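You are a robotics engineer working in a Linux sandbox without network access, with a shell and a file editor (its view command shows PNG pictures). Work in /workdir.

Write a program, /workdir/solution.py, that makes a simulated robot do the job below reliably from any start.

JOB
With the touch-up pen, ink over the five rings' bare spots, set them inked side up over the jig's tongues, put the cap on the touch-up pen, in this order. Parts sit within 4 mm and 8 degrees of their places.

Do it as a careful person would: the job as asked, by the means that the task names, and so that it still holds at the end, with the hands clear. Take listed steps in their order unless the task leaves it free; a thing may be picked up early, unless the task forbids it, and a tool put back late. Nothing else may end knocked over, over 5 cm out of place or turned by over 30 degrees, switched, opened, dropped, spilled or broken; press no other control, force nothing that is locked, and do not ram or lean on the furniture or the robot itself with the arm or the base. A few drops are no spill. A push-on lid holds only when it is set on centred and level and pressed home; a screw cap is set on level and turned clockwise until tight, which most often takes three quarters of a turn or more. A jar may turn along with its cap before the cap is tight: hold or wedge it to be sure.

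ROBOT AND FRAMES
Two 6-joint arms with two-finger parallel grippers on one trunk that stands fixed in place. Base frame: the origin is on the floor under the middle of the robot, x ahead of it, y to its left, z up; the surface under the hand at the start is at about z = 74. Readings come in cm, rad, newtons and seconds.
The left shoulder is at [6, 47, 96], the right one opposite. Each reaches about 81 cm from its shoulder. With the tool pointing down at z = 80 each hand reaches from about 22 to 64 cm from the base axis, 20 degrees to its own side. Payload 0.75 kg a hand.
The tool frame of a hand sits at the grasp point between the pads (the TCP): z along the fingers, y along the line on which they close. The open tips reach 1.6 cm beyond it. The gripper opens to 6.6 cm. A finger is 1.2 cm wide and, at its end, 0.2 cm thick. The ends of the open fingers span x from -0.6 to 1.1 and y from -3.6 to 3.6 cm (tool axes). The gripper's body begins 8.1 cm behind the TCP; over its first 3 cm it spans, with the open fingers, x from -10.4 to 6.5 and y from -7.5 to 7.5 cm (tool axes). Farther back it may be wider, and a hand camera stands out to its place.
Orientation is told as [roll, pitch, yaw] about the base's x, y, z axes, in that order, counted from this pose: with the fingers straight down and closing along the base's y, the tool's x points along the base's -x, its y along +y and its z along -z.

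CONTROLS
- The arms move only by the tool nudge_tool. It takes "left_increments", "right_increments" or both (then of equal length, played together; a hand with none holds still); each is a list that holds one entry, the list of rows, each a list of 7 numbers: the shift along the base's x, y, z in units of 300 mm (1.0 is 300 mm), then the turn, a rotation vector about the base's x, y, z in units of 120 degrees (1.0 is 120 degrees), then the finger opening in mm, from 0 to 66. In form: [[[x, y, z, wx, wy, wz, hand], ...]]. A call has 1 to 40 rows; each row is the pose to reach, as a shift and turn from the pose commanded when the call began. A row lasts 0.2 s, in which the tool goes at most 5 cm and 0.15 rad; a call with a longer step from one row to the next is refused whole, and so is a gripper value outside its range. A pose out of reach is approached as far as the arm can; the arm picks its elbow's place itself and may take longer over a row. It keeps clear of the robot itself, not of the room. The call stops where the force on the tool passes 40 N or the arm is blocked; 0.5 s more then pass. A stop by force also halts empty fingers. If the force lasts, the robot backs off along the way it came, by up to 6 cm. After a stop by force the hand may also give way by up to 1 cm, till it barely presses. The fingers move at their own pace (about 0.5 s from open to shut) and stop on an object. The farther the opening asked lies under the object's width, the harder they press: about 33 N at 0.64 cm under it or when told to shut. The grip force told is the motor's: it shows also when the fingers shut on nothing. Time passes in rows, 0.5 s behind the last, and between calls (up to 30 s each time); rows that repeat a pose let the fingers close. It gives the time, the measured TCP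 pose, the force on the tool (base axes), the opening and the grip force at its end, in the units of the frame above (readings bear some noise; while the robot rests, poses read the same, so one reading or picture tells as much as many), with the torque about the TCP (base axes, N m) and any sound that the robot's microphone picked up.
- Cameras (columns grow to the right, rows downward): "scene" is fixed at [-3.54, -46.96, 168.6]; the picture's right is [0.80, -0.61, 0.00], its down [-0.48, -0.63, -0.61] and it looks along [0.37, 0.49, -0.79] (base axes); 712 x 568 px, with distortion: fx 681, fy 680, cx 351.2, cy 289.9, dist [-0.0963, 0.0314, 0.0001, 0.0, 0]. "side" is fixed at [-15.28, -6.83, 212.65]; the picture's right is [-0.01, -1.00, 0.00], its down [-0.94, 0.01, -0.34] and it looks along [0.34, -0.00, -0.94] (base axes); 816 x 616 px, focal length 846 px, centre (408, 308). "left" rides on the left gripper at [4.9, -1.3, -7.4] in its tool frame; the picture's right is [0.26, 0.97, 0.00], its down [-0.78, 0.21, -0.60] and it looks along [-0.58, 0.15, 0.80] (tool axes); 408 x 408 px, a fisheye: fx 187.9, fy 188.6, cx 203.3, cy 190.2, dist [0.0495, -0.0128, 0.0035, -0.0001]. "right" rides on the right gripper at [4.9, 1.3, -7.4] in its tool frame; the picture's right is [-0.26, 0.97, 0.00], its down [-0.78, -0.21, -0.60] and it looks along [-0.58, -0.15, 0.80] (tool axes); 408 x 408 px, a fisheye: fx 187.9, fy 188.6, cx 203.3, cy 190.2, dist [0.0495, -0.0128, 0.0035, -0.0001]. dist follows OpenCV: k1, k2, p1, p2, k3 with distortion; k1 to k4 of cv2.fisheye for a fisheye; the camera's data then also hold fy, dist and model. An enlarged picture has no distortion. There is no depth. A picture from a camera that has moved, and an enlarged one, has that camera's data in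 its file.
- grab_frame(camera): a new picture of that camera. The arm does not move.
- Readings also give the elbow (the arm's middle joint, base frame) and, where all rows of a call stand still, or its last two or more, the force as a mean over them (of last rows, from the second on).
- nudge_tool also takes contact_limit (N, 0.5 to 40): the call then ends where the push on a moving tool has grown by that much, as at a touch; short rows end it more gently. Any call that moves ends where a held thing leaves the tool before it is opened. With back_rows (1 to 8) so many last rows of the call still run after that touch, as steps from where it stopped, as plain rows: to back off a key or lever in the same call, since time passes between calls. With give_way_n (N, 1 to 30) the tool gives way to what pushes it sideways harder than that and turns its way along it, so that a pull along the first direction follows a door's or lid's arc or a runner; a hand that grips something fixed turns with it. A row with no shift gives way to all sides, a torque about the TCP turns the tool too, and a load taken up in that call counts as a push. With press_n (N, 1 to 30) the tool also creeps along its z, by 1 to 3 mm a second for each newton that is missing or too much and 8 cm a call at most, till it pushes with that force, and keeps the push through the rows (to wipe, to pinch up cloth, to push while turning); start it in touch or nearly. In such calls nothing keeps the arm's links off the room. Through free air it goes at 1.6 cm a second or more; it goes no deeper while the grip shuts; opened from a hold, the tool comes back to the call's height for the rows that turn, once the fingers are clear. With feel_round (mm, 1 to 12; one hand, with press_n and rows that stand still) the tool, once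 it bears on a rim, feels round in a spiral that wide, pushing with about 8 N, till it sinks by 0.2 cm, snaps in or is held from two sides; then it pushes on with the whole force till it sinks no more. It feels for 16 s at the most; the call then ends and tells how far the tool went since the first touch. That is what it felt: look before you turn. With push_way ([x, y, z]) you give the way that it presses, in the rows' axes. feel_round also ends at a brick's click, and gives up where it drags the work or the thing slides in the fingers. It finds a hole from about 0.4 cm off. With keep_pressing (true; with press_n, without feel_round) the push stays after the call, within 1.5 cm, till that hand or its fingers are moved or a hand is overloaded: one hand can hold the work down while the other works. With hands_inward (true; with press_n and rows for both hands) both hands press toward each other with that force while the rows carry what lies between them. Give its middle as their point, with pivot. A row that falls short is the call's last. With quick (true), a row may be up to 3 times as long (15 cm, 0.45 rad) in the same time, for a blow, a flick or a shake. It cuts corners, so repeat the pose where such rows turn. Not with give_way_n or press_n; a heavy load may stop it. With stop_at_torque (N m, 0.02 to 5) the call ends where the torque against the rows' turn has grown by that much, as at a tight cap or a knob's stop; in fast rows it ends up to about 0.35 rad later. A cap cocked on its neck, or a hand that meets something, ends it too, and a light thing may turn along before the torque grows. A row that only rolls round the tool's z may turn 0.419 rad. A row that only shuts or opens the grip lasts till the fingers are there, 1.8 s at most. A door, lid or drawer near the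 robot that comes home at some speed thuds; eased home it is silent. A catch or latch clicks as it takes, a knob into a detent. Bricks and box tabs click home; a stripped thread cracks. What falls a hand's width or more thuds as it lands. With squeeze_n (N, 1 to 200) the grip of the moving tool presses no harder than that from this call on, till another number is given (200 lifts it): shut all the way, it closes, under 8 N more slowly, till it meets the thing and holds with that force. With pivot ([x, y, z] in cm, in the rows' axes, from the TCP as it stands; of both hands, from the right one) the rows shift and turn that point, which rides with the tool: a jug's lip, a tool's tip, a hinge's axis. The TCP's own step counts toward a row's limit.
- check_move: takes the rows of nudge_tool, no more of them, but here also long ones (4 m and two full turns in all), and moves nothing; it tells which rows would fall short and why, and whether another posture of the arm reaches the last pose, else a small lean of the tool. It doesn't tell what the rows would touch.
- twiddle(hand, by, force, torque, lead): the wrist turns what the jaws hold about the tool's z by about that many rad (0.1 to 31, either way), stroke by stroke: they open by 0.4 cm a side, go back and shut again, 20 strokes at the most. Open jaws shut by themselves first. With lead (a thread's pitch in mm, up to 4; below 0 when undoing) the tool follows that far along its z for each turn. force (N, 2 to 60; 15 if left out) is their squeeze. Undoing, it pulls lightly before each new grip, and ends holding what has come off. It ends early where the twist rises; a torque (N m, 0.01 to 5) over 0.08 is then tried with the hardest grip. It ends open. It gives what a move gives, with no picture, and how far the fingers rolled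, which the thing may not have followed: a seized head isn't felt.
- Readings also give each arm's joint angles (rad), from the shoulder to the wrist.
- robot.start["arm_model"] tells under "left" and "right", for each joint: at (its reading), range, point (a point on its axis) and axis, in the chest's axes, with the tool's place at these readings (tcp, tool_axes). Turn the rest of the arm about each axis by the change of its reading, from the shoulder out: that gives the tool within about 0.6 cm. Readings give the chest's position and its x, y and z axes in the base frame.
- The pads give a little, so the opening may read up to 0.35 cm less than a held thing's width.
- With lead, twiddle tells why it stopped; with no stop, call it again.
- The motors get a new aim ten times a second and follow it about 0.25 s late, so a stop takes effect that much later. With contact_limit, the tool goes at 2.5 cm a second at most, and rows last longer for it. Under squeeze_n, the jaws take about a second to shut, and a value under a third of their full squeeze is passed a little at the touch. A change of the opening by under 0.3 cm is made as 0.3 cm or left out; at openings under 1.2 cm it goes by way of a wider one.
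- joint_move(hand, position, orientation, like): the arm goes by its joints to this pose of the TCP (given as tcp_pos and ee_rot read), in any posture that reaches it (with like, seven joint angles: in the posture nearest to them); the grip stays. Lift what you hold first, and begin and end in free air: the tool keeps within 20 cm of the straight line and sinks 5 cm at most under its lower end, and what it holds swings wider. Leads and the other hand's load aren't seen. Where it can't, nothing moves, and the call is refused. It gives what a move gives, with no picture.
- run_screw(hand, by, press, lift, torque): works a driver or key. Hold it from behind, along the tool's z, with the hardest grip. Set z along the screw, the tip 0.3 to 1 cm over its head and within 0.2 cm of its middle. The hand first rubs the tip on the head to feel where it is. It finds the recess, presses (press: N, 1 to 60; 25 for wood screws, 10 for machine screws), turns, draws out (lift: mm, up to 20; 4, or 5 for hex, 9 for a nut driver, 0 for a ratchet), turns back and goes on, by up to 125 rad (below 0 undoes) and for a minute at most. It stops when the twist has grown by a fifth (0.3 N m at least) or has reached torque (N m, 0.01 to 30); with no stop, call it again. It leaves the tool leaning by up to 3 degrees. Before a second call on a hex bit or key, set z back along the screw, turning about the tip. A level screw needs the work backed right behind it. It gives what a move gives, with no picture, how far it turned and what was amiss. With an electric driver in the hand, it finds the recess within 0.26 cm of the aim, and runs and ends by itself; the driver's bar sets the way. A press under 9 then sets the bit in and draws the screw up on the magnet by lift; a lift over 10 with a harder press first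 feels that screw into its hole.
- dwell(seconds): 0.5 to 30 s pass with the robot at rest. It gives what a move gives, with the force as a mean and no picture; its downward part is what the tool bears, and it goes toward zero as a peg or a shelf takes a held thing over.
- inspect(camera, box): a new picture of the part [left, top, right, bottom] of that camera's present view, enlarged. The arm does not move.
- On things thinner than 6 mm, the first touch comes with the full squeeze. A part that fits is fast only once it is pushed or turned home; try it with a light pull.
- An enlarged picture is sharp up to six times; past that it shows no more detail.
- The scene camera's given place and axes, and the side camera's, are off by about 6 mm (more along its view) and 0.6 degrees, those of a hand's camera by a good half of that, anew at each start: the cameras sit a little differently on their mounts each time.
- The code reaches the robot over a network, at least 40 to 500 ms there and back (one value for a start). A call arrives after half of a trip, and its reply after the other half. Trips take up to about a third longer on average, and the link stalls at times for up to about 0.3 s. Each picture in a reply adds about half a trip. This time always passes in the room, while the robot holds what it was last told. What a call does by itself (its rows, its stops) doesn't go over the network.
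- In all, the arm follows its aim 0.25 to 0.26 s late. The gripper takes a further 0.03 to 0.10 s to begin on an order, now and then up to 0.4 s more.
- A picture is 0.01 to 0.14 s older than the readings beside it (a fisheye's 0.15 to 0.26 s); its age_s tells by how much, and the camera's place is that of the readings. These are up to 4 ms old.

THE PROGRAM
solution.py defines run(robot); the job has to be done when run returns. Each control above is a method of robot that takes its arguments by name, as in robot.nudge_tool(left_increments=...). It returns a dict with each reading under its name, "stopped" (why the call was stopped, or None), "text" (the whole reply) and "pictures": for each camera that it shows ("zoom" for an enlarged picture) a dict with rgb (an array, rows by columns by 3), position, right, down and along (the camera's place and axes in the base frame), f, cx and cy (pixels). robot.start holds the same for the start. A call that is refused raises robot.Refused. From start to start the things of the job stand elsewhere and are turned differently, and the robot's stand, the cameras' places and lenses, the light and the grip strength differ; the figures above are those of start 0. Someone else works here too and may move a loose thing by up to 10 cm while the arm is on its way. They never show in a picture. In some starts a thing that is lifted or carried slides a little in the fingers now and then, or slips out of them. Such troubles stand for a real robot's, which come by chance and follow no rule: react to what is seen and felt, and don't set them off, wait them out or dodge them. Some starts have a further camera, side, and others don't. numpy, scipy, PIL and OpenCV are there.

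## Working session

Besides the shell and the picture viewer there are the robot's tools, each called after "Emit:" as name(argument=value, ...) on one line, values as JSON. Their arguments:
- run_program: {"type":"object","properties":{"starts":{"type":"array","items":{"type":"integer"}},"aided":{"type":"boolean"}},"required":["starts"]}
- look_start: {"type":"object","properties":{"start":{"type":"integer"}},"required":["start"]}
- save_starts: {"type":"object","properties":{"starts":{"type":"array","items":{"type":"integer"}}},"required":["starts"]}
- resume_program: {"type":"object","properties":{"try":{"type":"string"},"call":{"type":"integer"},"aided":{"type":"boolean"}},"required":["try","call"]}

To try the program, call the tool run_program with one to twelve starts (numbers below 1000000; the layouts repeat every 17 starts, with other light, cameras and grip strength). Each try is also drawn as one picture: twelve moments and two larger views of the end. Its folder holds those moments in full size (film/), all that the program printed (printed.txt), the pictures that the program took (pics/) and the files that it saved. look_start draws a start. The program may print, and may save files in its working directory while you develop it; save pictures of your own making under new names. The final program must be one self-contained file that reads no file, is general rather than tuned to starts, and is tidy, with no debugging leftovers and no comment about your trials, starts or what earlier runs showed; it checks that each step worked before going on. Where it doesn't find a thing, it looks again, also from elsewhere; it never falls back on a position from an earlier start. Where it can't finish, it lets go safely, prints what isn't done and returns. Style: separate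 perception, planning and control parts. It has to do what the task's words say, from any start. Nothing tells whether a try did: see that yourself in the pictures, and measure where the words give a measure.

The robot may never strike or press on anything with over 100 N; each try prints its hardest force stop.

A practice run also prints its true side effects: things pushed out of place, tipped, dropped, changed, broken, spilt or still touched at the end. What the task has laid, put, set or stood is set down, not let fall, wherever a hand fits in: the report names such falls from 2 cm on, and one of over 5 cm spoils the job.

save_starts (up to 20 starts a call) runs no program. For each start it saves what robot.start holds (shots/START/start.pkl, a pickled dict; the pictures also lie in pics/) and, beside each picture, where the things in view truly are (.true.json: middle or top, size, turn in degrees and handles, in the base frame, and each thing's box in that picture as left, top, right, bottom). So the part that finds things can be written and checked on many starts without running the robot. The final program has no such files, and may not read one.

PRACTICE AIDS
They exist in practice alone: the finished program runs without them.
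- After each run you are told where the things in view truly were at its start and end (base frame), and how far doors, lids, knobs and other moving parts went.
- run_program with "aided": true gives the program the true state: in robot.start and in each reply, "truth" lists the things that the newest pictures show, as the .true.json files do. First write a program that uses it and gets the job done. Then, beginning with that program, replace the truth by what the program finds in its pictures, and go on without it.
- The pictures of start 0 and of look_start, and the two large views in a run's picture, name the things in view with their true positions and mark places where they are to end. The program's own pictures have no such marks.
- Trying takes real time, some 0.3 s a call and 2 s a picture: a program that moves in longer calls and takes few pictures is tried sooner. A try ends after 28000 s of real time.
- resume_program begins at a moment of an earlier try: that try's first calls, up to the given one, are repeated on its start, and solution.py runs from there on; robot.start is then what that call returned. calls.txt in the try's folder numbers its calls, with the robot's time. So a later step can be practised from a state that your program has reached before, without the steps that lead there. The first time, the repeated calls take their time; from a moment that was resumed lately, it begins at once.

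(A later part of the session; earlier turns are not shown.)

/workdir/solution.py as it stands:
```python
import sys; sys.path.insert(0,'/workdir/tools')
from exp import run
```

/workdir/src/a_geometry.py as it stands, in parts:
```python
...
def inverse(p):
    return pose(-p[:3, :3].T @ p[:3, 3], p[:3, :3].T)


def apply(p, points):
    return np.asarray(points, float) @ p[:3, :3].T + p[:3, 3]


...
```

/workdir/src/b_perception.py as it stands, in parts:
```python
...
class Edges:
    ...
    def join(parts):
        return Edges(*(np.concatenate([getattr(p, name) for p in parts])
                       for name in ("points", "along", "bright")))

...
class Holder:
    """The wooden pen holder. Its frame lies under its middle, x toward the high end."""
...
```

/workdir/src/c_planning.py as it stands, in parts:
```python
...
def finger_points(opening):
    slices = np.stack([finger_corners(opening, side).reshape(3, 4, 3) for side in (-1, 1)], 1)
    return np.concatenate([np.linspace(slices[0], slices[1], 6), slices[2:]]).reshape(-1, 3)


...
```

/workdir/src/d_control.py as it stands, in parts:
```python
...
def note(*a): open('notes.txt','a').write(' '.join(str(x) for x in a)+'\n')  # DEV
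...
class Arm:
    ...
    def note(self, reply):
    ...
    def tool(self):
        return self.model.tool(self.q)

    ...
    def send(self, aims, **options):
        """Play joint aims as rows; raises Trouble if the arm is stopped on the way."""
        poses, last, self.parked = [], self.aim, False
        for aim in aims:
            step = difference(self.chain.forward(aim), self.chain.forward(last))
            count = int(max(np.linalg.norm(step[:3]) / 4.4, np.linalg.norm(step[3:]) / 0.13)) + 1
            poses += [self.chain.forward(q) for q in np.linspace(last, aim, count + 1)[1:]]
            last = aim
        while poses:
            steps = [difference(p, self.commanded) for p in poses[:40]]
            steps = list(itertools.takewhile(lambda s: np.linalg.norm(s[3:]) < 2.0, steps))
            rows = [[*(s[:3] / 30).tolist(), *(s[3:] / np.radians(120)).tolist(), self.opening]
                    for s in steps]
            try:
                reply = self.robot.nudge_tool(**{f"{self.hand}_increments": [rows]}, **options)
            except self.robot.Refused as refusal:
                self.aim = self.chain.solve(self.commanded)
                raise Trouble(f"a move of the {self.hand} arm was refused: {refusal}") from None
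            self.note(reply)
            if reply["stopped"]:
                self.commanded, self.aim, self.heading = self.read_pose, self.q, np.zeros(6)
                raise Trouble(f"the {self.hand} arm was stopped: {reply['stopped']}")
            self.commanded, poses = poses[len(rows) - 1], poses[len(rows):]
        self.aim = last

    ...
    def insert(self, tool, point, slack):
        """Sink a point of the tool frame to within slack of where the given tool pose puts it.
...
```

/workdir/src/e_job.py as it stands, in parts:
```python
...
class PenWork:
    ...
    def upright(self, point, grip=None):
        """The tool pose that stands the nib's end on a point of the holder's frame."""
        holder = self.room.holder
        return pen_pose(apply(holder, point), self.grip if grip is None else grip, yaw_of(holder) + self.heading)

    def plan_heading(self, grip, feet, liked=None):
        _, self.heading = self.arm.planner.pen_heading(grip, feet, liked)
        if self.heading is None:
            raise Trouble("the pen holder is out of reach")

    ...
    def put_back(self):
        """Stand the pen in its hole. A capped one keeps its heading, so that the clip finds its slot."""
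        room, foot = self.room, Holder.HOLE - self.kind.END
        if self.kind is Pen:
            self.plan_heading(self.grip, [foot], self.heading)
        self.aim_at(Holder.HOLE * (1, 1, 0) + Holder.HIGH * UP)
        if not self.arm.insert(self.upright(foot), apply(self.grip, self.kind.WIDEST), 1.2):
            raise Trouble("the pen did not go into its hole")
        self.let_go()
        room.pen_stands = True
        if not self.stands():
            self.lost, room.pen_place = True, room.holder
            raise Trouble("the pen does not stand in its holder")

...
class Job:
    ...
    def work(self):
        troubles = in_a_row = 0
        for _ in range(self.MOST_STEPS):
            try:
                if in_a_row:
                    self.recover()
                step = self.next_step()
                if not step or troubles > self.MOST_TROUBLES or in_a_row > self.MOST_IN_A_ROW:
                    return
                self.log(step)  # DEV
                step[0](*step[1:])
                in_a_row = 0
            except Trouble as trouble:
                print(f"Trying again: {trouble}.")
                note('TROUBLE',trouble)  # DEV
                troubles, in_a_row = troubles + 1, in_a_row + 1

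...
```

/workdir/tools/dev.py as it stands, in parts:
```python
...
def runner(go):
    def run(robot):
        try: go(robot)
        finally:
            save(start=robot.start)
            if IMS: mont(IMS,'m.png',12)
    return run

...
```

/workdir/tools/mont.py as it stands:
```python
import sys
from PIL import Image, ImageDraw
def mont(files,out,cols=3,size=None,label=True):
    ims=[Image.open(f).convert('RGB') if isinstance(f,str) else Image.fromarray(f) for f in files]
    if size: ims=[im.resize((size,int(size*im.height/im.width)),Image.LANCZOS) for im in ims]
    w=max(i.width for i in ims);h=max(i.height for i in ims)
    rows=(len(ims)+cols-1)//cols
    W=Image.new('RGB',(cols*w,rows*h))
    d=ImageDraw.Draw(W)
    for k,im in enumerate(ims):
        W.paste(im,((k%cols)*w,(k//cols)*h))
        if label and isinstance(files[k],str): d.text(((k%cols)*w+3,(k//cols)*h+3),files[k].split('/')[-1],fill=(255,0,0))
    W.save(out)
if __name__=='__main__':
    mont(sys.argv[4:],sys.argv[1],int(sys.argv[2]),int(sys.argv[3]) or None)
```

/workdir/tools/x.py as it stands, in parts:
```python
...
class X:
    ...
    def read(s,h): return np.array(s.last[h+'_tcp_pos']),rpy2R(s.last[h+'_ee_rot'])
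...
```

```bash
cd /workdir; sed -n 330,600p src/b_perception.py
```

```text
        view = copy.copy(view)
        view.clear = view.inside_lens()
        return align([view], outline, view.tool, np.r_[[0.5] * 3, [0.004] * 3], (30, 16, 8, 4, 2, 2))


def rounded_rim(points, outward, radius, eye, height):
    """Silhouette of an upright wall whose upper and lower edges are rounded."""
    sight = eye - points - (0, 0, height / 2)
    angle = np.arctan2(-(sight * outward).sum(1), sight[:, 2])[:, None]
    middle = np.where(angle < 0, radius, height - radius)
    return points - outward * radius * (1 - np.cos(angle)) + UP * (middle + radius * np.sin(angle))


class Ring:
    """A ring. Its frame lies under the middle of its hole, x toward the bowed bar."""

    THICK, OUTER_ROUND, INNER_ROUND = 0.509, 0.247, 0.19
    HOLE = np.array([0.821, 1.892])
    HALF_OUTLINE = np.array([
        (-1.602, 0), (-1.594, 0.801), (-1.577, 1.602), (-1.549, 2.208), (-1.428, 2.498),
        (-1.206, 2.657), (-0.9, 2.697), (-0.2, 2.635), (0.502, 2.573), (1.063, 2.502),
        (1.441, 2.328), (1.717, 1.98), (1.844, 1.408), (1.905, 0.701), (1.931, 0)])
    SPOTS = np.array([(1.4, -0.5), (0.05, 2.25), (-1.2, -0.95), (0.15, -2.35), (-1.22, 0.7)])
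    CORNERS = box_corners((-1.6, -2.7, 0), (1.9, 2.7, THICK))

    @classmethod
    def outline(cls, eye, width):
        loop = np.r_[cls.HALF_OUTLINE, cls.HALF_OUTLINE[-2::-1] * (1, -1)]
        hole = cls.HOLE * np.array([(-1, -1), (1, -1), (1, 1), (-1, 1), (-1, -1)])
        parts = []
        for corners, radius, trim in ((loop, cls.OUTER_ROUND, 0.1), (hole, cls.INNER_ROUND, 0.3)):
            corners = np.c_[corners, np.zeros(len(corners))]
            edges = Edges.join([Edges.line(a, b, int(np.linalg.norm(b - a) / 0.25) + 1,
                                           np.cross(UP, unit(b - a)), trim)
                                for a, b in zip(corners, corners[1:])])
            edges.points = rounded_rim(edges.points, edges.bright, radius, eye, cls.THICK)
            parts.append(edges)
        return Edges.join(parts)

    @classmethod
    def shape(cls, x, y):
        outer, surround = ((np.abs(x) / (1.8 + rim))**4 + (np.abs(y) / (2.75 + rim))**4 < 1 for rim in (0, 0.8))
        return outer & ((np.abs(x) > 0.75) | (np.abs(y) > 1.8)), surround

    @classmethod
    def fit(cls, view, place, slack=0.5, tilt=0.01):
        """Fit a ring about slack from the given pose, and tilted from it by about tilt."""
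        spread = np.r_[slack, slack, 0.2, tilt, tilt, slack / 4]
        return align([view], cls.outline, place, spread, search_widths(view, place, slack), lambda v: v.rgb[..., 2])

    @classmethod
    def track(cls, view, place, slack, tilt=0.01):
        """The best of the fits with narrow and wide searches."""
        return max((cls.fit(view, place, s, tilt) for s in (slack / 2, slack, 2 * slack)), key=lambda fit: fit.score)

    @classmethod
    def detect(cls, view, height=TABLE):
        """Fits of all rings in the picture, each turned the way that suits its bowed bar."""
        fits = []
        yaws = np.radians(np.arange(0, 180, 12))
        for _, place in search(view, view.grey, cls.shape, height + cls.THICK / 2, yaws, 0.2)[:8]:
            ways = [raised(place, height - TABLE) @ pose(axes=rot_z(a)) @ pose((-0.15, 0, 0)) for a in (0, np.pi)]
            fits.append(min((cls.fit(view, way, 0.35) for way in ways), key=lambda fit: fit.misfit))
        return [fit for fit in fits if fit.score > 0.7]

    @classmethod
    def bare_metal(cls, view, place, brightness=0.5):
        """Points of the ring's top that show bright, in its frame, and the area each stands for."""
        step = 0.025
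        x, y = np.meshgrid(np.arange(-2.6, 2.9, step), np.arange(-3.6, 3.6, step))
        local = np.stack([x, y, np.full_like(x, cls.THICK)], -1)
        loop = np.r_[cls.HALF_OUTLINE, cls.HALF_OUTLINE[-2::-1] * (1, -1)]
        body = cv2.fillPoly(np.zeros(x.shape, np.uint8), [np.int32((loop - local[0, 0, :2]) / step + 0.5)], 1)
        around = cv2.distanceTransform(1 - body, cv2.DIST_L2, 3) * step > 0.6
        body[(np.abs(x) < cls.HOLE[0]) & (np.abs(y) < cls.HOLE[1])] = 0
        top = cv2.distanceTransform(body, cv2.DIST_L2, 5) * step > 0.14
        grid = apply(place, local)
        grey, seen = view.warp(view.grey, grid), view.warp(view.clear, grid) > 0
        if not (top & seen).any() or not (around & seen).any():
            return local[:0, 0], step**2
        coating, table = np.median(grey[top & seen]), np.median(grey[around & seen])
        return local[top & seen & (grey > coating + brightness * (table - coating))], step**2

    @classmethod
    def spot(cls, view, place):
        """The middle of the bare spot in the ring's frame, or None."""
        points, area = cls.bare_metal(view, place)
        if not len(points):
            return None
        near = np.linalg.norm(points[::5, None] - points, axis=2) < 0.35
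        patch = points[near[near.sum(1).argmax()]]
        return patch.mean(0) if len(patch) * area > 0.015 else None


def woodiness(view):
    """How much redder than blue each pixel is, whatever its brightness."""
    red, blue = view.rgb[..., 0], view.rgb[..., 2]
    return 200 * (red - blue) / (red + blue + 30)


class Holder:
    """The wooden pen holder. Its frame lies under its middle, x toward the high end."""

    HALF = np.array([5.5, 2.985])
    STEP, HIGH, LOW = 0.51, 6.63, 2.2
    HOLE, SOCKET = np.array([3.0, 0, 0.6]), np.array([-3.0, 0, 0.5])
    CAP_LENGTH = 4.1
    CORNERS = box_corners((*-HALF, 0), (*HALF, HIGH))
    BLOCKS = np.array([[(-HALF[0], -HALF[1], 0), (*HALF, LOW)], [(STEP, -HALF[1], 0), (*HALF, HIGH)]])

    @classmethod
    def outline(cls, eye, width):
        length, half = cls.HALF
        side_view = np.array([(-length, 0, 0), (length, 0, 0), (length, 0, cls.HIGH),
                              (cls.STEP, 0, cls.HIGH), (cls.STEP, 0, cls.LOW), (-length, 0, cls.LOW)])
        across = np.array([0, 1.0, 0])
        normals = np.cross(across, unit(np.roll(side_view, -1, 0) - side_view))
        parts = []
        for k, (a, b) in enumerate(zip(side_view, np.roll(side_view, -1, 0))):
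            lines = [(a - half * across, a + half * across, normals[k - 1])]
            lines += [(a + s * half * across, b + s * half * across, s * across) for s in (-1, 1)]
            for start, end, other in lines:
                if (normals[k] @ (eye - start)) * (other @ (eye - start)) < 0:
                    parts.append(Edges.line(start, end, 16, -normals[k] - other, 0.3))
        edges = Edges.join(parts)
        on_wood = [behind_box(edges.points, toward, low + 0.03, high - 0.03)
                   for low, high in cls.BLOCKS for toward in (eye, 2 * edges.points - eye)]
        return edges.where(~np.any(on_wood, axis=0))

    @classmethod
    def fit(cls, view, place, slack=0.5):
        spread = np.r_[slack, slack, 0.2, 0.005, 0.005, slack / 6]
        return align([view], cls.outline, place, spread, search_widths(view, place, slack), woodiness, 1.5)

    @classmethod
    def detect(cls, view):
        """The best fit among the wood-coloured patches in the picture."""
        tone = cv2.GaussianBlur(woodiness(view), (0, 0), 1.2)
        wood = (tone > np.median(tone[view.clear > 0]) + 25) & (view.clear > 0)
        count, labels, stats, middles = cv2.connectedComponentsWithStats(wood.astype(np.uint8))
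        fits = [Fit(None)]
        for k in range(1, count):
            middle = view.on_level(middles[k], TABLE + 2.8)
            ray, across, down = view.rays(middles[k] + np.array([(0, 0), (1, 0), (0, 1)]))
            area = stats[k, cv2.CC_STAT_AREA] * abs(np.cross(across, down) @ ray) * np.sum((middle - view.eye)**2)
            if not (25 < area < 170 and in_work_area(middle)):
                continue
            patch, guesses = labels == k, []
            for yaw in np.radians(np.arange(0, 360, 15)):
                place = flat_pose(*middle[:2], yaw) @ pose((-1, 0, 0))
                cover = np.any([view.cover(apply(place, box_corners(*b))) for b in cls.BLOCKS], 0) & (view.clear > 0)
                guesses.append(((cover & patch).sum() / (cover | patch).sum(), place))
            guesses.sort(key=lambda guess: -guess[0])
            for overlap, place in guesses[:3]:
                for way in (place, place @ pose((2, 0, 0), rot_z(np.pi))) if overlap > 0.5 else ():
                    fits.append(cls.fit(view, way, 1.3))
        return min(fits, key=lambda fit: fit.misfit if fit.count > 70 else np.inf)

    @classmethod
    def holds(cls, view, place, foot, heights):
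        """Whether something black stands over the hole or the socket at these heights."""
        line = apply(place, foot + np.linspace(*heights, 12)[:, None] * UP)
        top = apply(place, [(x, y, cls.HIGH) for x in (1.2, 3, 4.8) for y in (-2.2, 2.2)])
        red = view.rgb[..., 0]
        return np.median(view.sample(red, view.project(line))) < 0.55 * np.median(view.sample(red, view.project(top)))


class Pen:
    """The touch-up pen. Its frame lies at the nib's end, z toward the rear."""

    LENGTH, RADIUS = 14.1, 0.6
    END, BALL = np.zeros(3), 0.138
    NIB, WIDEST = BALL * UP, 3.2 * UP
    # Height and radius along the front's side; height, radius and brighter side of each change of colour.
    FRONT = np.array([(0.2, 0.166), (0.747, 0.241), (1.0, 0.315), (1.5, 0.421), (2.0, 0.465), (2.6, 0.453)])
    SEAMS = ((0.747, 0.241, 1), (3.316, RADIUS, -1), (3.534, RADIUS, 1))
    BLACK = (-np.inf, 0.747)
    CORNERS = np.array([(r * np.cos(a), r * np.sin(a), z) for a in np.arange(8) * np.pi / 4
                        for r, z in ((0.2, -0.02), (0.26, 0.6), (0.52, 1.6), (0.7, 3.2), (0.75, 9.0))])
    HULL = box_corners((-1, -1, -0.9), (1, 1, 9))

    @classmethod
    def outline(cls, eye, width):
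        facing, off = unit(eye * (1, 1, 0)), np.linalg.norm(eye[:2])
        across = np.cross(UP, facing)

        def outward(angles):
            return np.cos(angles)[:, None] * facing + np.sin(angles)[:, None] * across

        middle = cls.END + cls.BALL * UP
        sight = unit(eye - middle)
        angles = np.linspace(-1.3, 1.3, 14)[:, None]
        out = np.cos(angles) * np.cross(sight, across) * np.sign(np.cross(across, sight)[2]) + np.sin(angles) * across
        parts = [Edges(middle + cls.BALL * out, np.cross(sight, out), out * (middle[2] > cls.BLACK[0]))]
        for z, radius, bright in cls.SEAMS:
            out = outward(np.linspace(-1.1, 1.1, int(27 * radius) + 1))
            parts.append(Edges(radius * out + z * UP, np.cross(UP, out), np.tile(bright * UP, (len(out), 1))))
        for profile in (cls.FRONT, [(3.75, cls.RADIUS), (5.75, cls.RADIUS)]):
            for (z0, r0), (z1, r1) in zip(profile, profile[1:]):
                cosine = (r0 + (r1 - r0) / (z1 - z0) * (eye[2] - z0)) / off
                for out in outward(np.arccos(cosine) * np.array([-1, 1])) if abs(cosine) < 0.9 else ():
                    parts.append(Edges.line(r0 * out + z0 * UP, r1 * out + z1 * UP, int((z1 - z0) / 0.2) + 2,
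                                            out * (z1 <= cls.BLACK[1]), 0.08))
        return Edges.join(parts)

    @classmethod
    def in_fingers(cls, lean, slide, aside=0.0):
        """The pen's pose in the tool frame when it leans so far from the fingers' direction."""
        axes = rot_y(lean + np.pi)
        return pose(axes @ (aside, 0, -slide), axes)

    @staticmethod
    def lean(grip):
        return np.arctan2(-grip[0, 2], -grip[2, 2])

    @classmethod
    def fit(cls, view, grip, slack):
        """Fit the held pen in the tool frame, about slack from the given pose."""
        view = view.seen_from(np.eye(4))
        spread = np.r_[slack, slack / 2, slack, 0.015, slack / 8, 1e-4]
        return align([view], cls.outline, grip, spread, search_widths(view, grip, slack), weakest=1.5)

    @classmethod
    def track(cls, view, grip):
        """The best fit of a pen that may have slid and swung a little in the fingers."""
        best = cls.fit(view, grip, 0.1)
        for swing, slide in itertools.product((0, -0.025, 0.025, -0.05, 0.05), (0, -0.28, 0.28, -0.56)):
            if best.score > 0.8:
                break
            fit = cls.fit(view, pose(axes=rot_y(swing)) @ grip @ pose((0, 0, slide)), 0.1)
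            best = fit if fit.score > best.score + 0.02 else best
        return best

    @staticmethod
    def wears_cap(view, grip):
        """Whether the front shows black, as the cap is, and not white like the barrel."""
        view = view.seen_from(np.eye(4))
        front, barrel = (np.median(view.sample(view.grey, view.project(apply(grip, points)))) for points in (
            [(-0.4, y, z) for y in (-0.15, 0.15) for z in (1.4, 1.8, 2.2)],
            [(-0.55, y, z) for y in (-0.25, 0, 0.25) for z in (4.2, 4.6, 5.0)]))
        return front < 0.6 * barrel

    @classmethod
    def detect_held(cls, view, lean):
        """Search the plane between the fingers for the edges of the pen's black parts."""
        local = view.seen_from(np.eye(4))
        grey = np.log(cv2.GaussianBlur(view.grey, (0, 0), view.focal[0] / 600) + 10)
        found = []
        for angle in lean + np.radians(np.arange(-30, 31, 0.75)):
            grip = cls.in_fingers(angle, 8.4)
            edges = cls.outline(apply(inverse(grip), local.eye), 2)
            edges = edges.where(edges.bright.any(1))
            shifts = np.array([(x, 0, z) for x in np.arange(-0.6, 0.7, 0.2) for z in np.arange(-5, 3.4, 0.12)])
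            bright, dark = (local.project(apply(grip, edges.points + side * edges.bright + shifts[:, None])) for side in (0.1, -0.1))
            contrast = np.clip(local.sample(grey, bright) - local.sample(grey, dark), -0.3, 0.4)
            match = (contrast * local.sample(local.clear, dark, 0)).mean(1)
            found.append((match.max(), grip @ pose(shifts[match.argmax()])))
        fits = [cls.fit(view, grip, 0.2) for _, grip in sorted(found, key=lambda entry: -entry[0])[:10]]
        return cls.track(view, max(fits, key=lambda fit: fit.score).pose)


class CappedPen(Pen):
    """The pen with its black cap pressed home."""

    END, BALL = -1.0 * UP, 0.58
    WIDEST = np.zeros(3)
    FRONT = np.array([(0.2, 0.65), (3.0, 0.65)])
    SEAMS = ((3.26, Pen.RADIUS, 1), (3.534, Pen.RADIUS, 1))
    BLACK = (0, 3.26)
    CORNERS = Pen.HULL
```

```bash
cd /workdir; cat > tools/build.py <<'E'
"""build.py final|dev : write /workdir/solution.py"""
import sys,glob,re
if sys.argv[1]=='dev':
    open('/workdir/solution.py','w').write("import sys; sys.path.insert(0,'/workdir/tools')\nfrom exp import run\n")
else:
    out=[]
    for f in sorted(glob.glob('/workdir/src/[a-e]_*.py')):
        lines=[l for l in open(f).read().splitlines() if not l.rstrip().endswith('# DEV')]
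        out.append('\n'.join(lines).strip('\n'))
    text='\n\n\n'.join(out)+'\n'
    text=re.sub(r'\n\n(class Trouble)',r'\n\n\1',text)
    assert 'DEV' not in text and 'open(' not in text
    compile(text,'solution.py','exec')
    open('/workdir/solution.py','w').write(text)
    print(len(text.splitlines()),'lines')
E
cat > tools/exp.py <<'E'
from dev import *
import e_job
run=runner(e_job.run)
E
python tools/build.py final; python -c "import solution"; python -m pyflakes solution.py 2>&1 | head
```

```text
2113 lines
python3.13: No module named pyflakes
```

Emit:
run_program(starts=[1])

```text
start 1: the program ran to its end; ended at 526 s after 435 calls; force stops 1, the hardest at 40 N; side effects: tu pen is still touched; picture: runs/037_start1/film.png
truly, at the start (base frame, cm): touch-up pen middle [30.6, -14.6, 81.7], turned -74.0 degrees; drying jig middle [48.4, 19.0, 75.5], turned -90.0 degrees; coated ring middle [30.6, 39.0, 74.2], turned -63.0 degrees; coated ring middle [41.0, 45.7, 74.2], turned 62.0 degrees; coated ring middle [38.5, 22.5, 74.2], turned -70.0 degrees; coated ring middle [27.1, 9.7, 74.2], turned 57.0 degrees; coated ring middle [41.7, 4.4, 74.2], turned 115.0 degrees; pen holder middle [29.8, -11.4, 77.3], turned -74.0 degrees; pen cap middle [29.0, -8.6, 76.5], turned -74.0 degrees; drying leaflet middle [72.6, 32.9, 87.3], turned -87.0 degrees
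truly, at the end (base frame, cm): touch-up pen middle [35.7, 11.9, 86.5], turned -17.0 degrees; drying jig middle [48.4, 19.0, 75.5], turned -90.0 degrees; coated ring middle [39.6, -5.3, 74.2], turned 134.0 degrees; coated ring middle [37.0, 10.2, 74.2], turned -45.0 degrees; coated ring middle [33.9, 1.2, 74.2], turned -44.0 degrees; coated ring middle [27.0, 9.7, 74.2], turned 58.0 degrees; coated ring middle [41.6, 4.4, 74.2], turned 115.0 degrees; pen cap middle [28.9, -8.6, 76.5], turned -74.0 degrees; pen holder middle [29.7, -11.4, 77.3], turned -74.0 degrees; drying leaflet middle [72.6, 32.9, 87.3], turned -87.0 degrees
truly, parts that move: tray left front ear turns from 90 (shut) to 0 (open) degrees: 0 at the start, 0 to 0 on the way, 0 at the end; tray left inner wall turns from 90 (shut) to 0 (open) degrees: 0 at the start, 0 to 0 on the way, 0 at the end; tray left wall top turns from 90 (shut) to 0 (open) degrees: 0 at the start, 0 to 0 on the way, 0 at the end; tray left outer wall turns from 90 (shut) to 0 (open) degrees: 0 at the start, 0 to 0 on the way, 0 at the end; tray left back ear turns from 90 (shut) to 0 (open) degrees: 0 at the start, 0 to 0 on the way, 0 at the end; tray front wall turns from 90 (shut) to 0 (open) degrees: 0 at the start, 0 to 0 on the way, 0 at the end
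Trying again: the left arm was stopped: stopped in row 1 (left hand): the force on the tool passed its limit at 40 N (the readings are from after the stop); the commanded pose is now the measured one.
Trying again: the pen holder is out of reach.
Trying again: the pen holder is out of reach.
Trying again: the pen holder is out of reach.
Trying again: the pen holder is out of reach.
Trying again: the pen holder is out of reach.
Trying again: the pen holder is out of reach.
Trying again: the pen holder is out of reach.
Trying again: the pen holder is out of reach.
Trying again: the pen holder is out of reach.
While clearing up: the pen holder is out of reach.
While clearing up: the pen holder is out of reach.
While clearing up: the pen holder is out of reach.
Not done: 5 rings not on the jig, the pen not capped, the pen not in its holder.
```

View /workdir/runs/037_start1/film.png

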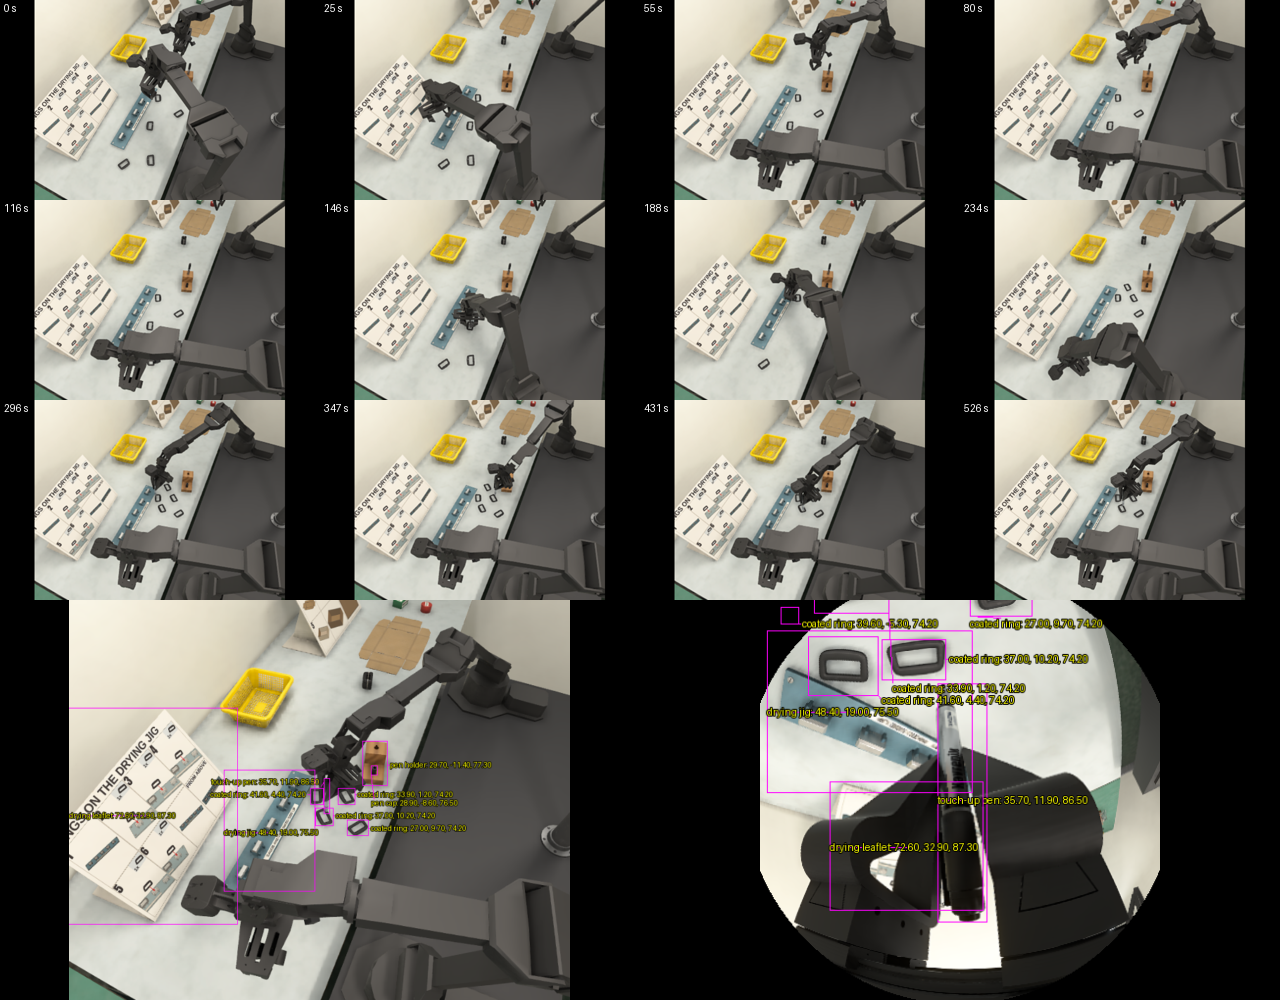

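```bash
cd /workdir; ls runs/037_start1 | head; grep -n -i "stopp" runs/037_start1/calls.txt | head -3; sed -n 1,5p runs/037_start1/calls.txt | cut -c1-200; ls shots | head -30
```

```text
calls.txt
film
film.png
pics
printed.txt
solution.py
1 5.8 s nudge_tool
2 8.0 s nudge_tool
3 8.1 s grab_frame
4 12.3 s nudge_tool
5 12.4 s grab_frame
0
1
10
11
12
13
14
15
16
2
3
4
5
6
7
8
9
```

```bash
cd /workdir; python - <<'E'
import re
p='src/e_job.py'; s=open(p).read()
s=s.replace('''        room, foot = self.room, Holder.HOLE - self.kind.END
        if self.kind is Pen:
            self.plan_heading(self.grip, [foot], self.heading)
''','''        room, foot = self.room, Holder.HOLE - self.kind.END
        tips = apply(inverse(room.holder) @ self.upright(foot), finger_points(4.4))[:, 2].min()
        foot = foot + max(Holder.HIGH + 0.5 - tips, 0) * UP
        note('  put_back foot',foot,tips)  # DEV
        if self.kind is Pen:
            self.plan_heading(self.grip, [foot], self.heading)
''')
s=s.replace("note('TROUBLE',trouble)  # DEV","note('TROUBLE',trouble,[f.name for f in __import__('traceback').extract_tb(trouble.__traceback__)][1:])  # DEV")
open(p,'w').write(s)
p='src/d_control.py'; s=open(p).read()
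s=s.replace('''            self.note(reply)
            if reply["stopped"]:''','''            self.note(reply)
            if np.linalg.norm(self.force)>22: note('  FORCE',self.hand,self.force,reply['time_s'],np.round(self.q,2),self.tool[:3,3],len(rows))  # DEV
            if reply["stopped"]:''')
open(p,'w').write(s)
E
python tools/build.py dev
```

```text
(no output)
```

Emit:
run_program(starts=[1,2,3,4], aided=true)

```text
start 1: the program ran to its end; ended at 1194 s after 1071 calls; force stops 1, the hardest at 40 N; side effects: none; picture: runs/038_start1/film.png
truly, at the start (base frame, cm): touch-up pen middle [30.6, -14.6, 81.7], turned -74.0 degrees; drying jig middle [48.4, 19.0, 75.5], turned -90.0 degrees; coated ring middle [30.6, 39.0, 74.2], turned -63.0 degrees; coated ring middle [41.0, 45.7, 74.2], turned 62.0 degrees; coated ring middle [38.5, 22.5, 74.2], turned -70.0 degrees; coated ring middle [27.1, 9.7, 74.2], turned 57.0 degrees; coated ring middle [41.7, 4.4, 74.2], turned 115.0 degrees; pen holder middle [29.8, -11.4, 77.3], turned -74.0 degrees; pen cap middle [29.0, -8.6, 76.5], turned -74.0 degrees; drying leaflet middle [72.6, 32.9, 87.3], turned -87.0 degrees
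truly, at the end (base frame, cm): touch-up pen middle [30.5, -14.5, 82.6], turned -77.0 degrees; drying jig middle [48.4, 19.0, 75.5], turned -90.0 degrees; coated ring middle [48.6, 34.2, 76.0], turned -89.0 degrees; coated ring middle [48.7, 26.6, 76.0], turned -90.0 degrees; coated ring middle [48.7, 19.0, 76.0], turned -90.0 degrees; coated ring middle [48.6, 11.4, 76.0], turned -90.0 degrees; coated ring middle [48.6, 3.8, 76.0], turned -91.0 degrees; ring bundle middle [44.6, -49.0, 76.1], turned -75.0 degrees; tray left front ear middle [33.5, -67.2, 74.1], turned to 0.0 degrees (shut 90.0, open 0.0); tray left inner wall middle [42.6, -61.7, 74.1], turned to 0.0 degrees (shut 90.0, open 0.0); tray left wall top middle [42.6, -64.5, 74.1], turned to 0.0 degrees (shut 90.0, open 0.0); tray left outer wall middle [42.6, -67.3, 74.1], turned to 0.0 degrees (shut 90.0, open 0.0); tray front wall middle [33.4, -80.0, 74.1], turned to 0.0 degrees (shut 90.0, open 0.0); tray left back ear middle [51.6, -67.2, 74.1], turned to 0.0 degrees (shut 90.0, open 0.0); tray middle [42.6, -80.0, 74.1], turned -90.0 degrees
truly, parts that move: tray left front ear turns from 90 (shut) to 0 (open) degrees: 0 at the start, 0 to 0 on the way, 0 at the end; tray left inner wall turns from 90 (shut) to 0 (open) degrees: 0 at the start, 0 to 0 on the way, 0 at the end; tray left wall top turns from 90 (shut) to 0 (open) degrees: 0 at the start, 0 to 0 on the way, 0 at the end; tray left outer wall turns from 90 (shut) to 0 (open) degrees: 0 at the start, 0 to 0 on the way, 0 at the end; tray left back ear turns from 90 (shut) to 0 (open) degrees: 0 at the start, 0 to 0 on the way, 0 at the end; tray front wall turns from 90 (shut) to 0 (open) degrees: 0 at the start, 0 to 0 on the way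, 0 at the end
Trying again: the left arm was stopped: stopped in row 9 (left hand): the held thing left the tool; the commanded pose is now the measured one.
Trying again: a ring is not where it was.
Trying again: the left arm was stopped: stopped in row 1 (left hand): the force on the tool passed its limit at 40 N (the readings are from after the stop); the commanded pose is now the measured one.
Trying again: the left arm was stopped: stopped in row 10 (left hand): the held thing left the tool; the commanded pose is now the measured one.
Trying again: a ring is not where it was.
Done.

start 2: the program ran to its end; ended at 921 s after 895 calls; force stops 1, the hardest at 40 N; side effects: none; picture: runs/038_start2/film.png
truly, at the start (base frame, cm): touch-up pen middle [46.7, -18.8, 81.7], turned -72.0 degrees; drying jig middle [48.4, 14.0, 75.5], turned -90.0 degrees; coated ring middle [40.5, 16.0, 74.2], turned 164.0 degrees; coated ring middle [38.7, 2.5, 74.2], turned -115.0 degrees; coated ring middle [31.6, -15.1, 74.2], turned 29.0 degrees; coated ring middle [30.7, 24.1, 74.2], turned -61.0 degrees; coated ring middle [27.2, -4.2, 74.2], turned -124.0 degrees; pen cap middle [44.9, -12.8, 76.5], turned -72.0 degrees; pen holder middle [45.8, -15.6, 77.3], turned -72.0 degrees; drying leaflet middle [72.5, 8.8, 87.3], turned -94.0 degrees
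truly, at the end (base frame, cm): touch-up pen middle [46.6, -18.7, 82.6], turned -62.0 degrees; drying jig middle [48.4, 14.0, 75.5], turned -90.0 degrees; coated ring middle [48.7, 29.1, 76.0], turned -90.0 degrees; coated ring middle [48.7, 21.5, 76.0], turned -90.0 degrees; coated ring middle [48.6, 14.0, 76.0], turned -91.0 degrees; coated ring middle [48.6, 6.4, 76.0], turned -89.0 degrees; coated ring middle [48.6, -1.2, 76.0], turned -90.0 degrees; ring bundle middle [44.6, -54.0, 76.1], turned -75.0 degrees; tray left inner wall middle [42.6, -66.7, 74.1], turned to 0.0 degrees (shut 90.0, open 0.0); tray left front ear middle [33.5, -72.2, 74.1], turned to 0.0 degrees (shut 90.0, open 0.0); tray left wall top middle [42.6, -69.5, 74.1], turned to 0.0 degrees (shut 90.0, open 0.0); tray left outer wall middle [42.6, -72.3, 74.1], turned to 0.0 degrees (shut 90.0, open 0.0); tray left back ear middle [51.6, -72.2, 74.1], turned to 0.0 degrees (shut 90.0, open 0.0); tray front wall middle [33.4, -85.0, 74.1], turned to 0.0 degrees (shut 90.0, open 0.0)
truly, parts that move: tray left inner wall turns from 90 (shut) to 0 (open) degrees: 0 at the start, 0 to 0 on the way, 0 at the end; tray left front ear turns from 90 (shut) to 0 (open) degrees: 0 at the start, 0 to 0 on the way, 0 at the end; tray left wall top turns from 90 (shut) to 0 (open) degrees: 0 at the start, 0 to 0 on the way, 0 at the end; tray left outer wall turns from 90 (shut) to 0 (open) degrees: 0 at the start, 0 to 0 on the way, 0 at the end; tray left back ear turns from 90 (shut) to 0 (open) degrees: 0 at the start, 0 to 0 on the way, 0 at the end; tray front wall turns from 90 (shut) to 0 (open) degrees: 0 at the start, 0 to 0 on the way, 0 at the end
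Trying again: the right arm was stopped: stopped in row 1 (right hand): the force on the tool passed its limit at 40 N (the readings are from after the stop); the commanded pose is now the measured one.
Done.

start 3: the program ran to its end; ended at 1902 s after 1861 calls; force stops 0; side effects: tu pen is still touched; picture: runs/038_start3/film.png
truly, at the start (base frame, cm): touch-up pen middle [47.0, -24.5, 81.7], turned -71.0 degrees; drying jig middle [58.4, 9.0, 75.5], turned -90.0 degrees; coated ring middle [37.8, 25.2, 74.2], turned -122.0 degrees; coated ring middle [42.5, 38.6, 74.2], turned -178.0 degrees; coated ring middle [40.8, 8.9, 74.2], turned 122.0 degrees; coated ring middle [46.3, 19.4, 74.2], turned -150.0 degrees; coated ring middle [37.3, -11.0, 74.2], turned 162.0 degrees; pen cap middle [45.1, -18.6, 76.5], turned -71.0 degrees; pen holder middle [46.1, -21.3, 77.3], turned -71.0 degrees; drying leaflet middle [79.6, 21.3, 87.3], turned -97.0 degrees
truly, at the end (base frame, cm): touch-up pen middle [46.5, -23.9, 92.2], turned -56.0 degrees; drying jig middle [58.4, 9.0, 75.5], turned -90.0 degrees; coated ring middle [46.6, 1.3, 74.2], turned -176.0 degrees; coated ring middle [46.1, 5.5, 74.2], turned -132.0 degrees; coated ring middle [39.3, 9.0, 74.2], turned 141.0 degrees; coated ring middle [40.0, -3.3, 74.2], turned -179.0 degrees; coated ring middle [37.3, -11.0, 74.2], turned 162.0 degrees; pen holder middle [46.1, -21.4, 77.3], turned -71.0 degrees; pen cap middle [45.1, -18.7, 76.5], turned -71.0 degrees; ring bundle middle [54.6, -59.0, 76.1], turned -75.0 degrees; lot basket middle [84.6, -33.0, 77.5], turned -86.0 degrees
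truly, parts that move: tray left front ear turns from 90 (shut) to 0 (open) degrees: 0 at the start, 0 to 0 on the way, 0 at the end; tray left inner wall turns from 90 (shut) to 0 (open) degrees: 0 at the start, 0 to 0 on the way, 0 at the end; tray left wall top turns from 90 (shut) to 0 (open) degrees: 0 at the start, 0 to 0 on the way, 0 at the end
Trying again: a ring is not where it was.
Trying again: a spot stays bare.
Trying again: a ring is not where it was.
Trying again: the pen does not reach a ring.
Trying again: a ring is not where it was.
Trying again: the pen is not seen in the fingers.
Trying again: the pen is not seen in the fingers.
Trying again: the pen is not seen in the fingers.
Trying again: the pen is not seen in the fingers.
Trying again: the pen is not seen in the fingers.
Trying again: the pen is not seen in the fingers.
Trying again: a pose is out of the right arm's reach.
Trying again: the pen does not reach a ring.
Trying again: the pen is not seen in the fingers.
While clearing up: the pen is not seen in the fingers.
While clearing up: the pen is not seen in the fingers.
While clearing up: the pen is not seen in the fingers.
Not done: 1 rings not inked, 5 rings not on the jig, the pen not capped, the pen not in its holder.

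start 4: the program ran to its end; ended at 3083 s after 2751 calls; force stops 0; side effects: none; picture: runs/038_start4/film.png
truly, at the start (base frame, cm): touch-up pen middle [47.7, -17.9, 81.7], turned -88.0 degrees; drying jig middle [58.3, 9.0, 75.5], turned -90.0 degrees; coated ring middle [39.8, 23.6, 74.2], turned -165.0 degrees; coated ring middle [43.2, 32.1, 74.2], turned -41.0 degrees; coated ring middle [62.2, -17.6, 74.2], turned 123.0 degrees; coated ring middle [48.5, 21.1, 74.2], turned 46.0 degrees; coated ring middle [37.6, -26.3, 74.2], turned -109.0 degrees; pen cap middle [47.6, -11.8, 76.5], turned -88.0 degrees; pen holder middle [47.7, -14.6, 77.3], turned -88.0 degrees
truly, at the end (base frame, cm): touch-up pen middle [46.4, -18.1, 81.7], turned -90.0 degrees; drying jig middle [58.3, 9.0, 75.5], turned -90.0 degrees; coated ring middle [39.6, 5.7, 74.2], turned 135.0 degrees; coated ring middle [47.4, 3.9, 74.2], turned -180.0 degrees; coated ring middle [62.3, -18.2, 74.2], turned 121.0 degrees; coated ring middle [39.4, -2.6, 74.2], turned 49.0 degrees; coated ring middle [58.6, -6.2, 76.0], turned -89.0 degrees; ring bundle middle [54.7, -59.0, 76.1], turned -75.0 degrees; tray left front ear middle [43.5, -77.2, 74.1], turned to 0.0 degrees (shut 90.0, open 0.0); raw slider middle [43.9, 79.5, 76.5], turned -90.0 degrees; tray left inner wall middle [52.6, -71.7, 74.1], turned to 0.0 degrees (shut 90.0, open 0.0)
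truly, parts that move: tray left front ear turns from 90 (shut) to 0 (open) degrees: 0 at the start, 0 to 0 on the way, 0 at the end; tray left inner wall turns from 90 (shut) to 0 (open) degrees: 0 at the start, 0 to 0 on the way, 0 at the end
Trying again: a ring is not where it was.
Trying again: a spot stays bare.
Trying again: a ring did not go down over its tongue.
Trying again: a ring did not go down over its tongue.
Trying again: a ring did not go down over its tongue.
Trying again: a ring is out of reach.
Trying again: a ring is out of reach.
Trying again: a ring is out of reach.
Trying again: a ring is out of reach.
Trying again: a ring is out of reach.
Trying again: a ring is out of reach.
Trying again: a ring is out of reach.
Trying again: a ring is out of reach.
Trying again: a ring is out of reach.
Trying again: a ring is out of reach.
Trying again: a ring is out of reach.
Trying again: a ring is out of reach.
Trying again: a ring is out of reach.
Trying again: a ring is out of reach.
Trying again: a ring is out of reach.
Trying again: a ring is out of reach.
Trying again: a ring is out of reach.
Trying again: a ring is out of reach.
Trying again: a ring is out of reach.
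Trying again: a ring is out of reach.
Not done: 1 rings not inked, 4 rings not on the jig, the pen not capped.
```

```bash
cd /workdir; for s in 1 2; do echo == $s; grep -E "STEP|TROUBLE|FORCE|plan" runs/038_start$s/notes.txt | cut -c1-210; done
```

```text
== 1
STEP survey t 0.0 look 0
STEP stage 4 t 133.1 look 28
STEP stage 3 t 133.1 look 28
STEP stage 2 t 133.1 look 28
  plan 2 left 19 [35.1   1.46]
STEP deliver t 156.1 look 31
STEP stage 0 t 166.2 look 33
  plan 0 left 8 [41.68 -4.44]
STEP deliver t 188.8 look 36
TROUBLE the left arm was stopped: stopped in row 9 (left hand): the held thing left the tool; the commanded pose is now the measured one ['deliver', 'set_down', 'travel', 'glide', 'follow', 'send']
STEP find_ring_again 0 t 193.1 look 36
STEP stage 0 t 200.8 look 38
  plan 0 left 18 [41.64 -1.44]
TROUBLE a ring is not where it was ['stage', 'fetch', 'pick', 'sight_lying']
STEP find_ring_again 0 t 206.5 look 39
STEP stage 0 t 213.0 look 41
  plan 0 left 18 [41.64 -1.44]
TROUBLE the left arm was stopped: stopped in row 1 (left hand): the force on the tool passed its limit at 40 N (the readings are from after the stop); the commanded pose is now the measured one ['stage', 'fetch
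STEP stage 0 t 231.3 look 43
  plan 0 left 8 [41.68 -4.44]
STEP deliver t 253.7 look 46
TROUBLE the left arm was stopped: stopped in row 10 (left hand): the held thing left the tool; the commanded pose is now the measured one ['deliver', 'set_down', 'travel', 'glide', 'follow', 'send']
STEP find_ring_again 0 t 258.7 look 46
STEP stage 0 t 266.2 look 48
  plan 0 left 20 [41.68 -4.44]
STEP deliver t 284.3 look 51
STEP stage 1 t 300.4 look 53
  plan 1 left 19 [38.47 10.51]
STEP deliver t 322.0 look 56
STEP take_to_ink t 335.9 look 58
STEP ink 4 t 361.3 look 61
STEP ink 3 t 385.0 look 66
STEP ink 2 t 574.0 look 96
STEP ink 0 t 605.1 look 104
STEP ink 1 t 643.7 look 112
TROUBLE a ring is not where it was ['ink', 'draw', 'sight_ring']
STEP find_ring_again 1 t 659.4 look 116
STEP stage 1 t 674.8 look 118
STEP ink 1 t 674.8 look 118
STEP ink 4 t 709.3 look 123
STEP ink 3 t 715.5 look 125
STEP ink 2 t 722.9 look 127
STEP ink 0 t 729.4 look 129
STEP ink 1 t 735.1 look 131
STEP put_back t 741.4 look 133
STEP fetch 4 t 789.8 look 138
  plan 4 left 2 None
STEP deliver t 824.4 look 141
STEP fetch 3 t 856.7 look 144
  plan 3 left 19 None
STEP deliver t 872.9 look 147
STEP fetch 2 t 900.1 look 150
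  plan 2 left 19 None
STEP deliver t 919.4 look 153
STEP fetch 0 t 942.3 look 156
  plan 0 left 20 None
STEP deliver t 959.8 look 159
STEP fetch 1 t 983.1 look 162
  plan 1 left 19 None
STEP deliver t 1001.1 look 165
STEP take_to_cap t 1028.6 look 168
STEP cap t 1052.3 look 171
STEP put_back t 1094.0 look 176
== 2
STEP survey t 0.0 look 0
STEP stage 2 t 126.3 look 28
STEP stage 4 t 126.3 look 28
STEP stage 1 t 126.3 look 28
STEP stage 0 t 126.3 look 28
  plan 0 left 7 [29.97  4.09]
STEP deliver t 142.0 look 31
STEP stage 3 t 155.2 look 33
  plan 3 left 19 [33.6  10.02]
STEP deliver t 171.8 look 36
STEP take_to_ink t 184.2 look 38
STEP ink 2 t 203.2 look 41
STEP ink 4 t 246.6 look 52
STEP ink 1 t 277.2 look 60
STEP ink 0 t 335.2 look 68
STEP ink 3 t 365.7 look 76
STEP ink 2 t 420.8 look 84
STEP ink 4 t 429.2 look 86
STEP ink 1 t 434.9 look 88
STEP ink 0 t 441.6 look 90
STEP ink 3 t 447.0 look 92
STEP put_back t 452.1 look 94
STEP fetch 2 t 498.7 look 99
  plan 2 right 0 [ 29.57 -13.9 ]
STEP deliver t 516.4 look 102
TROUBLE the right arm was stopped: stopped in row 1 (right hand): the force on the tool passed its limit at 40 N (the readings are from after the stop); the commanded pose is now the measured one ['deliver', 's
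STEP fetch 2 t 536.7 look 103
  plan 2 left 3 None
STEP deliver t 563.3 look 106
STEP fetch 4 t 582.8 look 109
  plan 4 left 21 None
STEP deliver t 598.9 look 112
STEP fetch 1 t 618.5 look 115
  plan 1 left 19 None
STEP deliver t 636.1 look 118
STEP fetch 0 t 656.0 look 121
  plan 0 left 7 None
STEP deliver t 673.5 look 124
STEP fetch 3 t 698.9 look 127
  plan 3 left 20 None
STEP deliver t 720.6 look 130
STEP take_to_cap t 751.5 look 133
STEP cap t 774.3 look 136
STEP put_back t 808.9 look 141
```

```bash
cd /workdir; n=$(grep -n "passed its limit" runs/038_start1/notes.txt | head -1 | cut -d: -f1); sed -n "$((n-22)),$((n))p" runs/038_start1/notes.txt | cut -c1-140; echo; n=$(grep -n "passed its limit" runs/038_start2/notes.txt | head -1 | cut -d: -f1); sed -n "$((n-22)),$((n))p" runs/038_start2/notes.txt | cut -c1-140; grep "passed its" runs/038_start[12]/notes.txt | cut -c190-
```

```text
  held 0.83 86 [ 0.1 -0.2  0.   0.6  0.2  0.3] 3.4
STEP deliver t 188.8 look 36
TROUBLE the left arm was stopped: stopped in row 9 (left hand): the held thing left the tool; the commanded pose is now the measured one ['d
STEP find_ring_again 0 t 193.1 look 36
STEP stage 0 t 200.8 look 38
  plan 0 left 18 [41.64 -1.44]
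  lying 0.00 0 [ 0.  0.  0.  0. -0.  0.]
TROUBLE a ring is not where it was ['stage', 'fetch', 'pick', 'sight_lying']
STEP find_ring_again 0 t 206.5 look 39
STEP stage 0 t 213.0 look 41
  plan 0 left 18 [41.64 -1.44]
  lying 0.98 122 [-1.1 -0.7 -0.5  0.  -0.  -0. ]
  lying 0.99 123 [ 0.  -0.2  0.1  0.   0.   0. ]
      low [-0.1  0.1 11.1] 1.9 [ 0.  -0.  -0.1]
      low [ 0.2 -0.3 10.1] 1.9 [-0.1 -0.1  0. ]
      low [ 0.1 -0.4  8.9] 1.5 [-0.1 -0.1  0. ]
      low [-0.2  0.5  6.6] 0.9 [-0.   0.1 -0.1]
      low [-0.1  0.9  6. ] 2.1 [-0.   0.1  0. ]
      low [-0.9 -0.3  5.3] 1.3 [-0.2  0.2  0.2]
      low [ 1.1 -1.   4.2] 2.0 [-0.4 -0.3 -0.2]
      low [ 0.4 -0.5  4. ] 10.8 [-0.3 -0.2 -0.3]
  pick 18 [ 0.4 -0.5 -0. ] [ 1.3 -1.4 10.8]
TROUBLE the left arm was stopped: stopped in row 1 (left hand): the force on the tool passed its limit at 40 N (the readings are from after 

  holder 0.92 101 [-0.7  0.4 -0.3  0.   0.   0. ]
STEP fetch 2 t 498.7 look 99
  plan 2 right 0 [ 29.57 -13.9 ]
  lying 0.99 123 [-0.8  0.3  0.1 -0.  -0.   0. ]
  lying 0.99 123 [-0.3 -1.1 -1.8 -0.   0.  -0. ]
      low [ 0.3 -0.1 11.7] 1.6 [-0.   0.1  0. ]
      low [ 0.4  0.1 10.8] 1.9 [0. 0. 0.]
      low [ 0.7  0.9 10.7] 1.4 [ 0.2 -0.   0.1]
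      low [0.5 0.3 8.8] 0.7 [0.3 0.1 0.1]
      low [ 0.1 -0.4  7.2] 1.7 [0.1 0.3 0.1]
      low [-0.3 -1.   6. ] 1.1 [-0.   0.4  0.1]
      low [ 0.  -0.6  5.9] 6.3 [ 0.1  0.2 -0. ]
  pick 0 [ 0.  -0.6  1.9] [-1.4 -1.3  6.3]
  held 0.94 102 [-0.5  0.9  0.2 -0.6 -0.1 -0.5] 5.22
STEP deliver t 516.4 look 102
  held 0.94 103 [ 0.  -0.1 -0.1 -0.1  0.2 -0. ] 5.22
      low [1.4 0.1 9.4] 1.5 [ 0.5 -0.6 -0.4]
      low [ 0.9 -0.2  7.7] 1.6 [ 0.4 -0.4 -0.5]
      low [1.3 0.6 7.3] 1.4 [ 0.5 -0.5 -0.6]
      low [1.  2.5 6.9] 1.1 [ 0.7 -0.7 -0.5]
      low [-0.   1.   6.2] 3.2 [ 0.5 -0.4 -0. ]
      low [-0.4  0.8  6.2] 6.2 [ 0.5 -0.3 -0. ]
TROUBLE the right arm was stopped: stopped in row 1 (right hand): the force on the tool passed its limit at 40 N (the readings are from afte
d pose is now the measured one ['stage', 'fetch', 'pick', 'grip', 'send']
ded pose is now the measured one ['deliver', 'set_down', 'let_go', 'grip', 'send']
```

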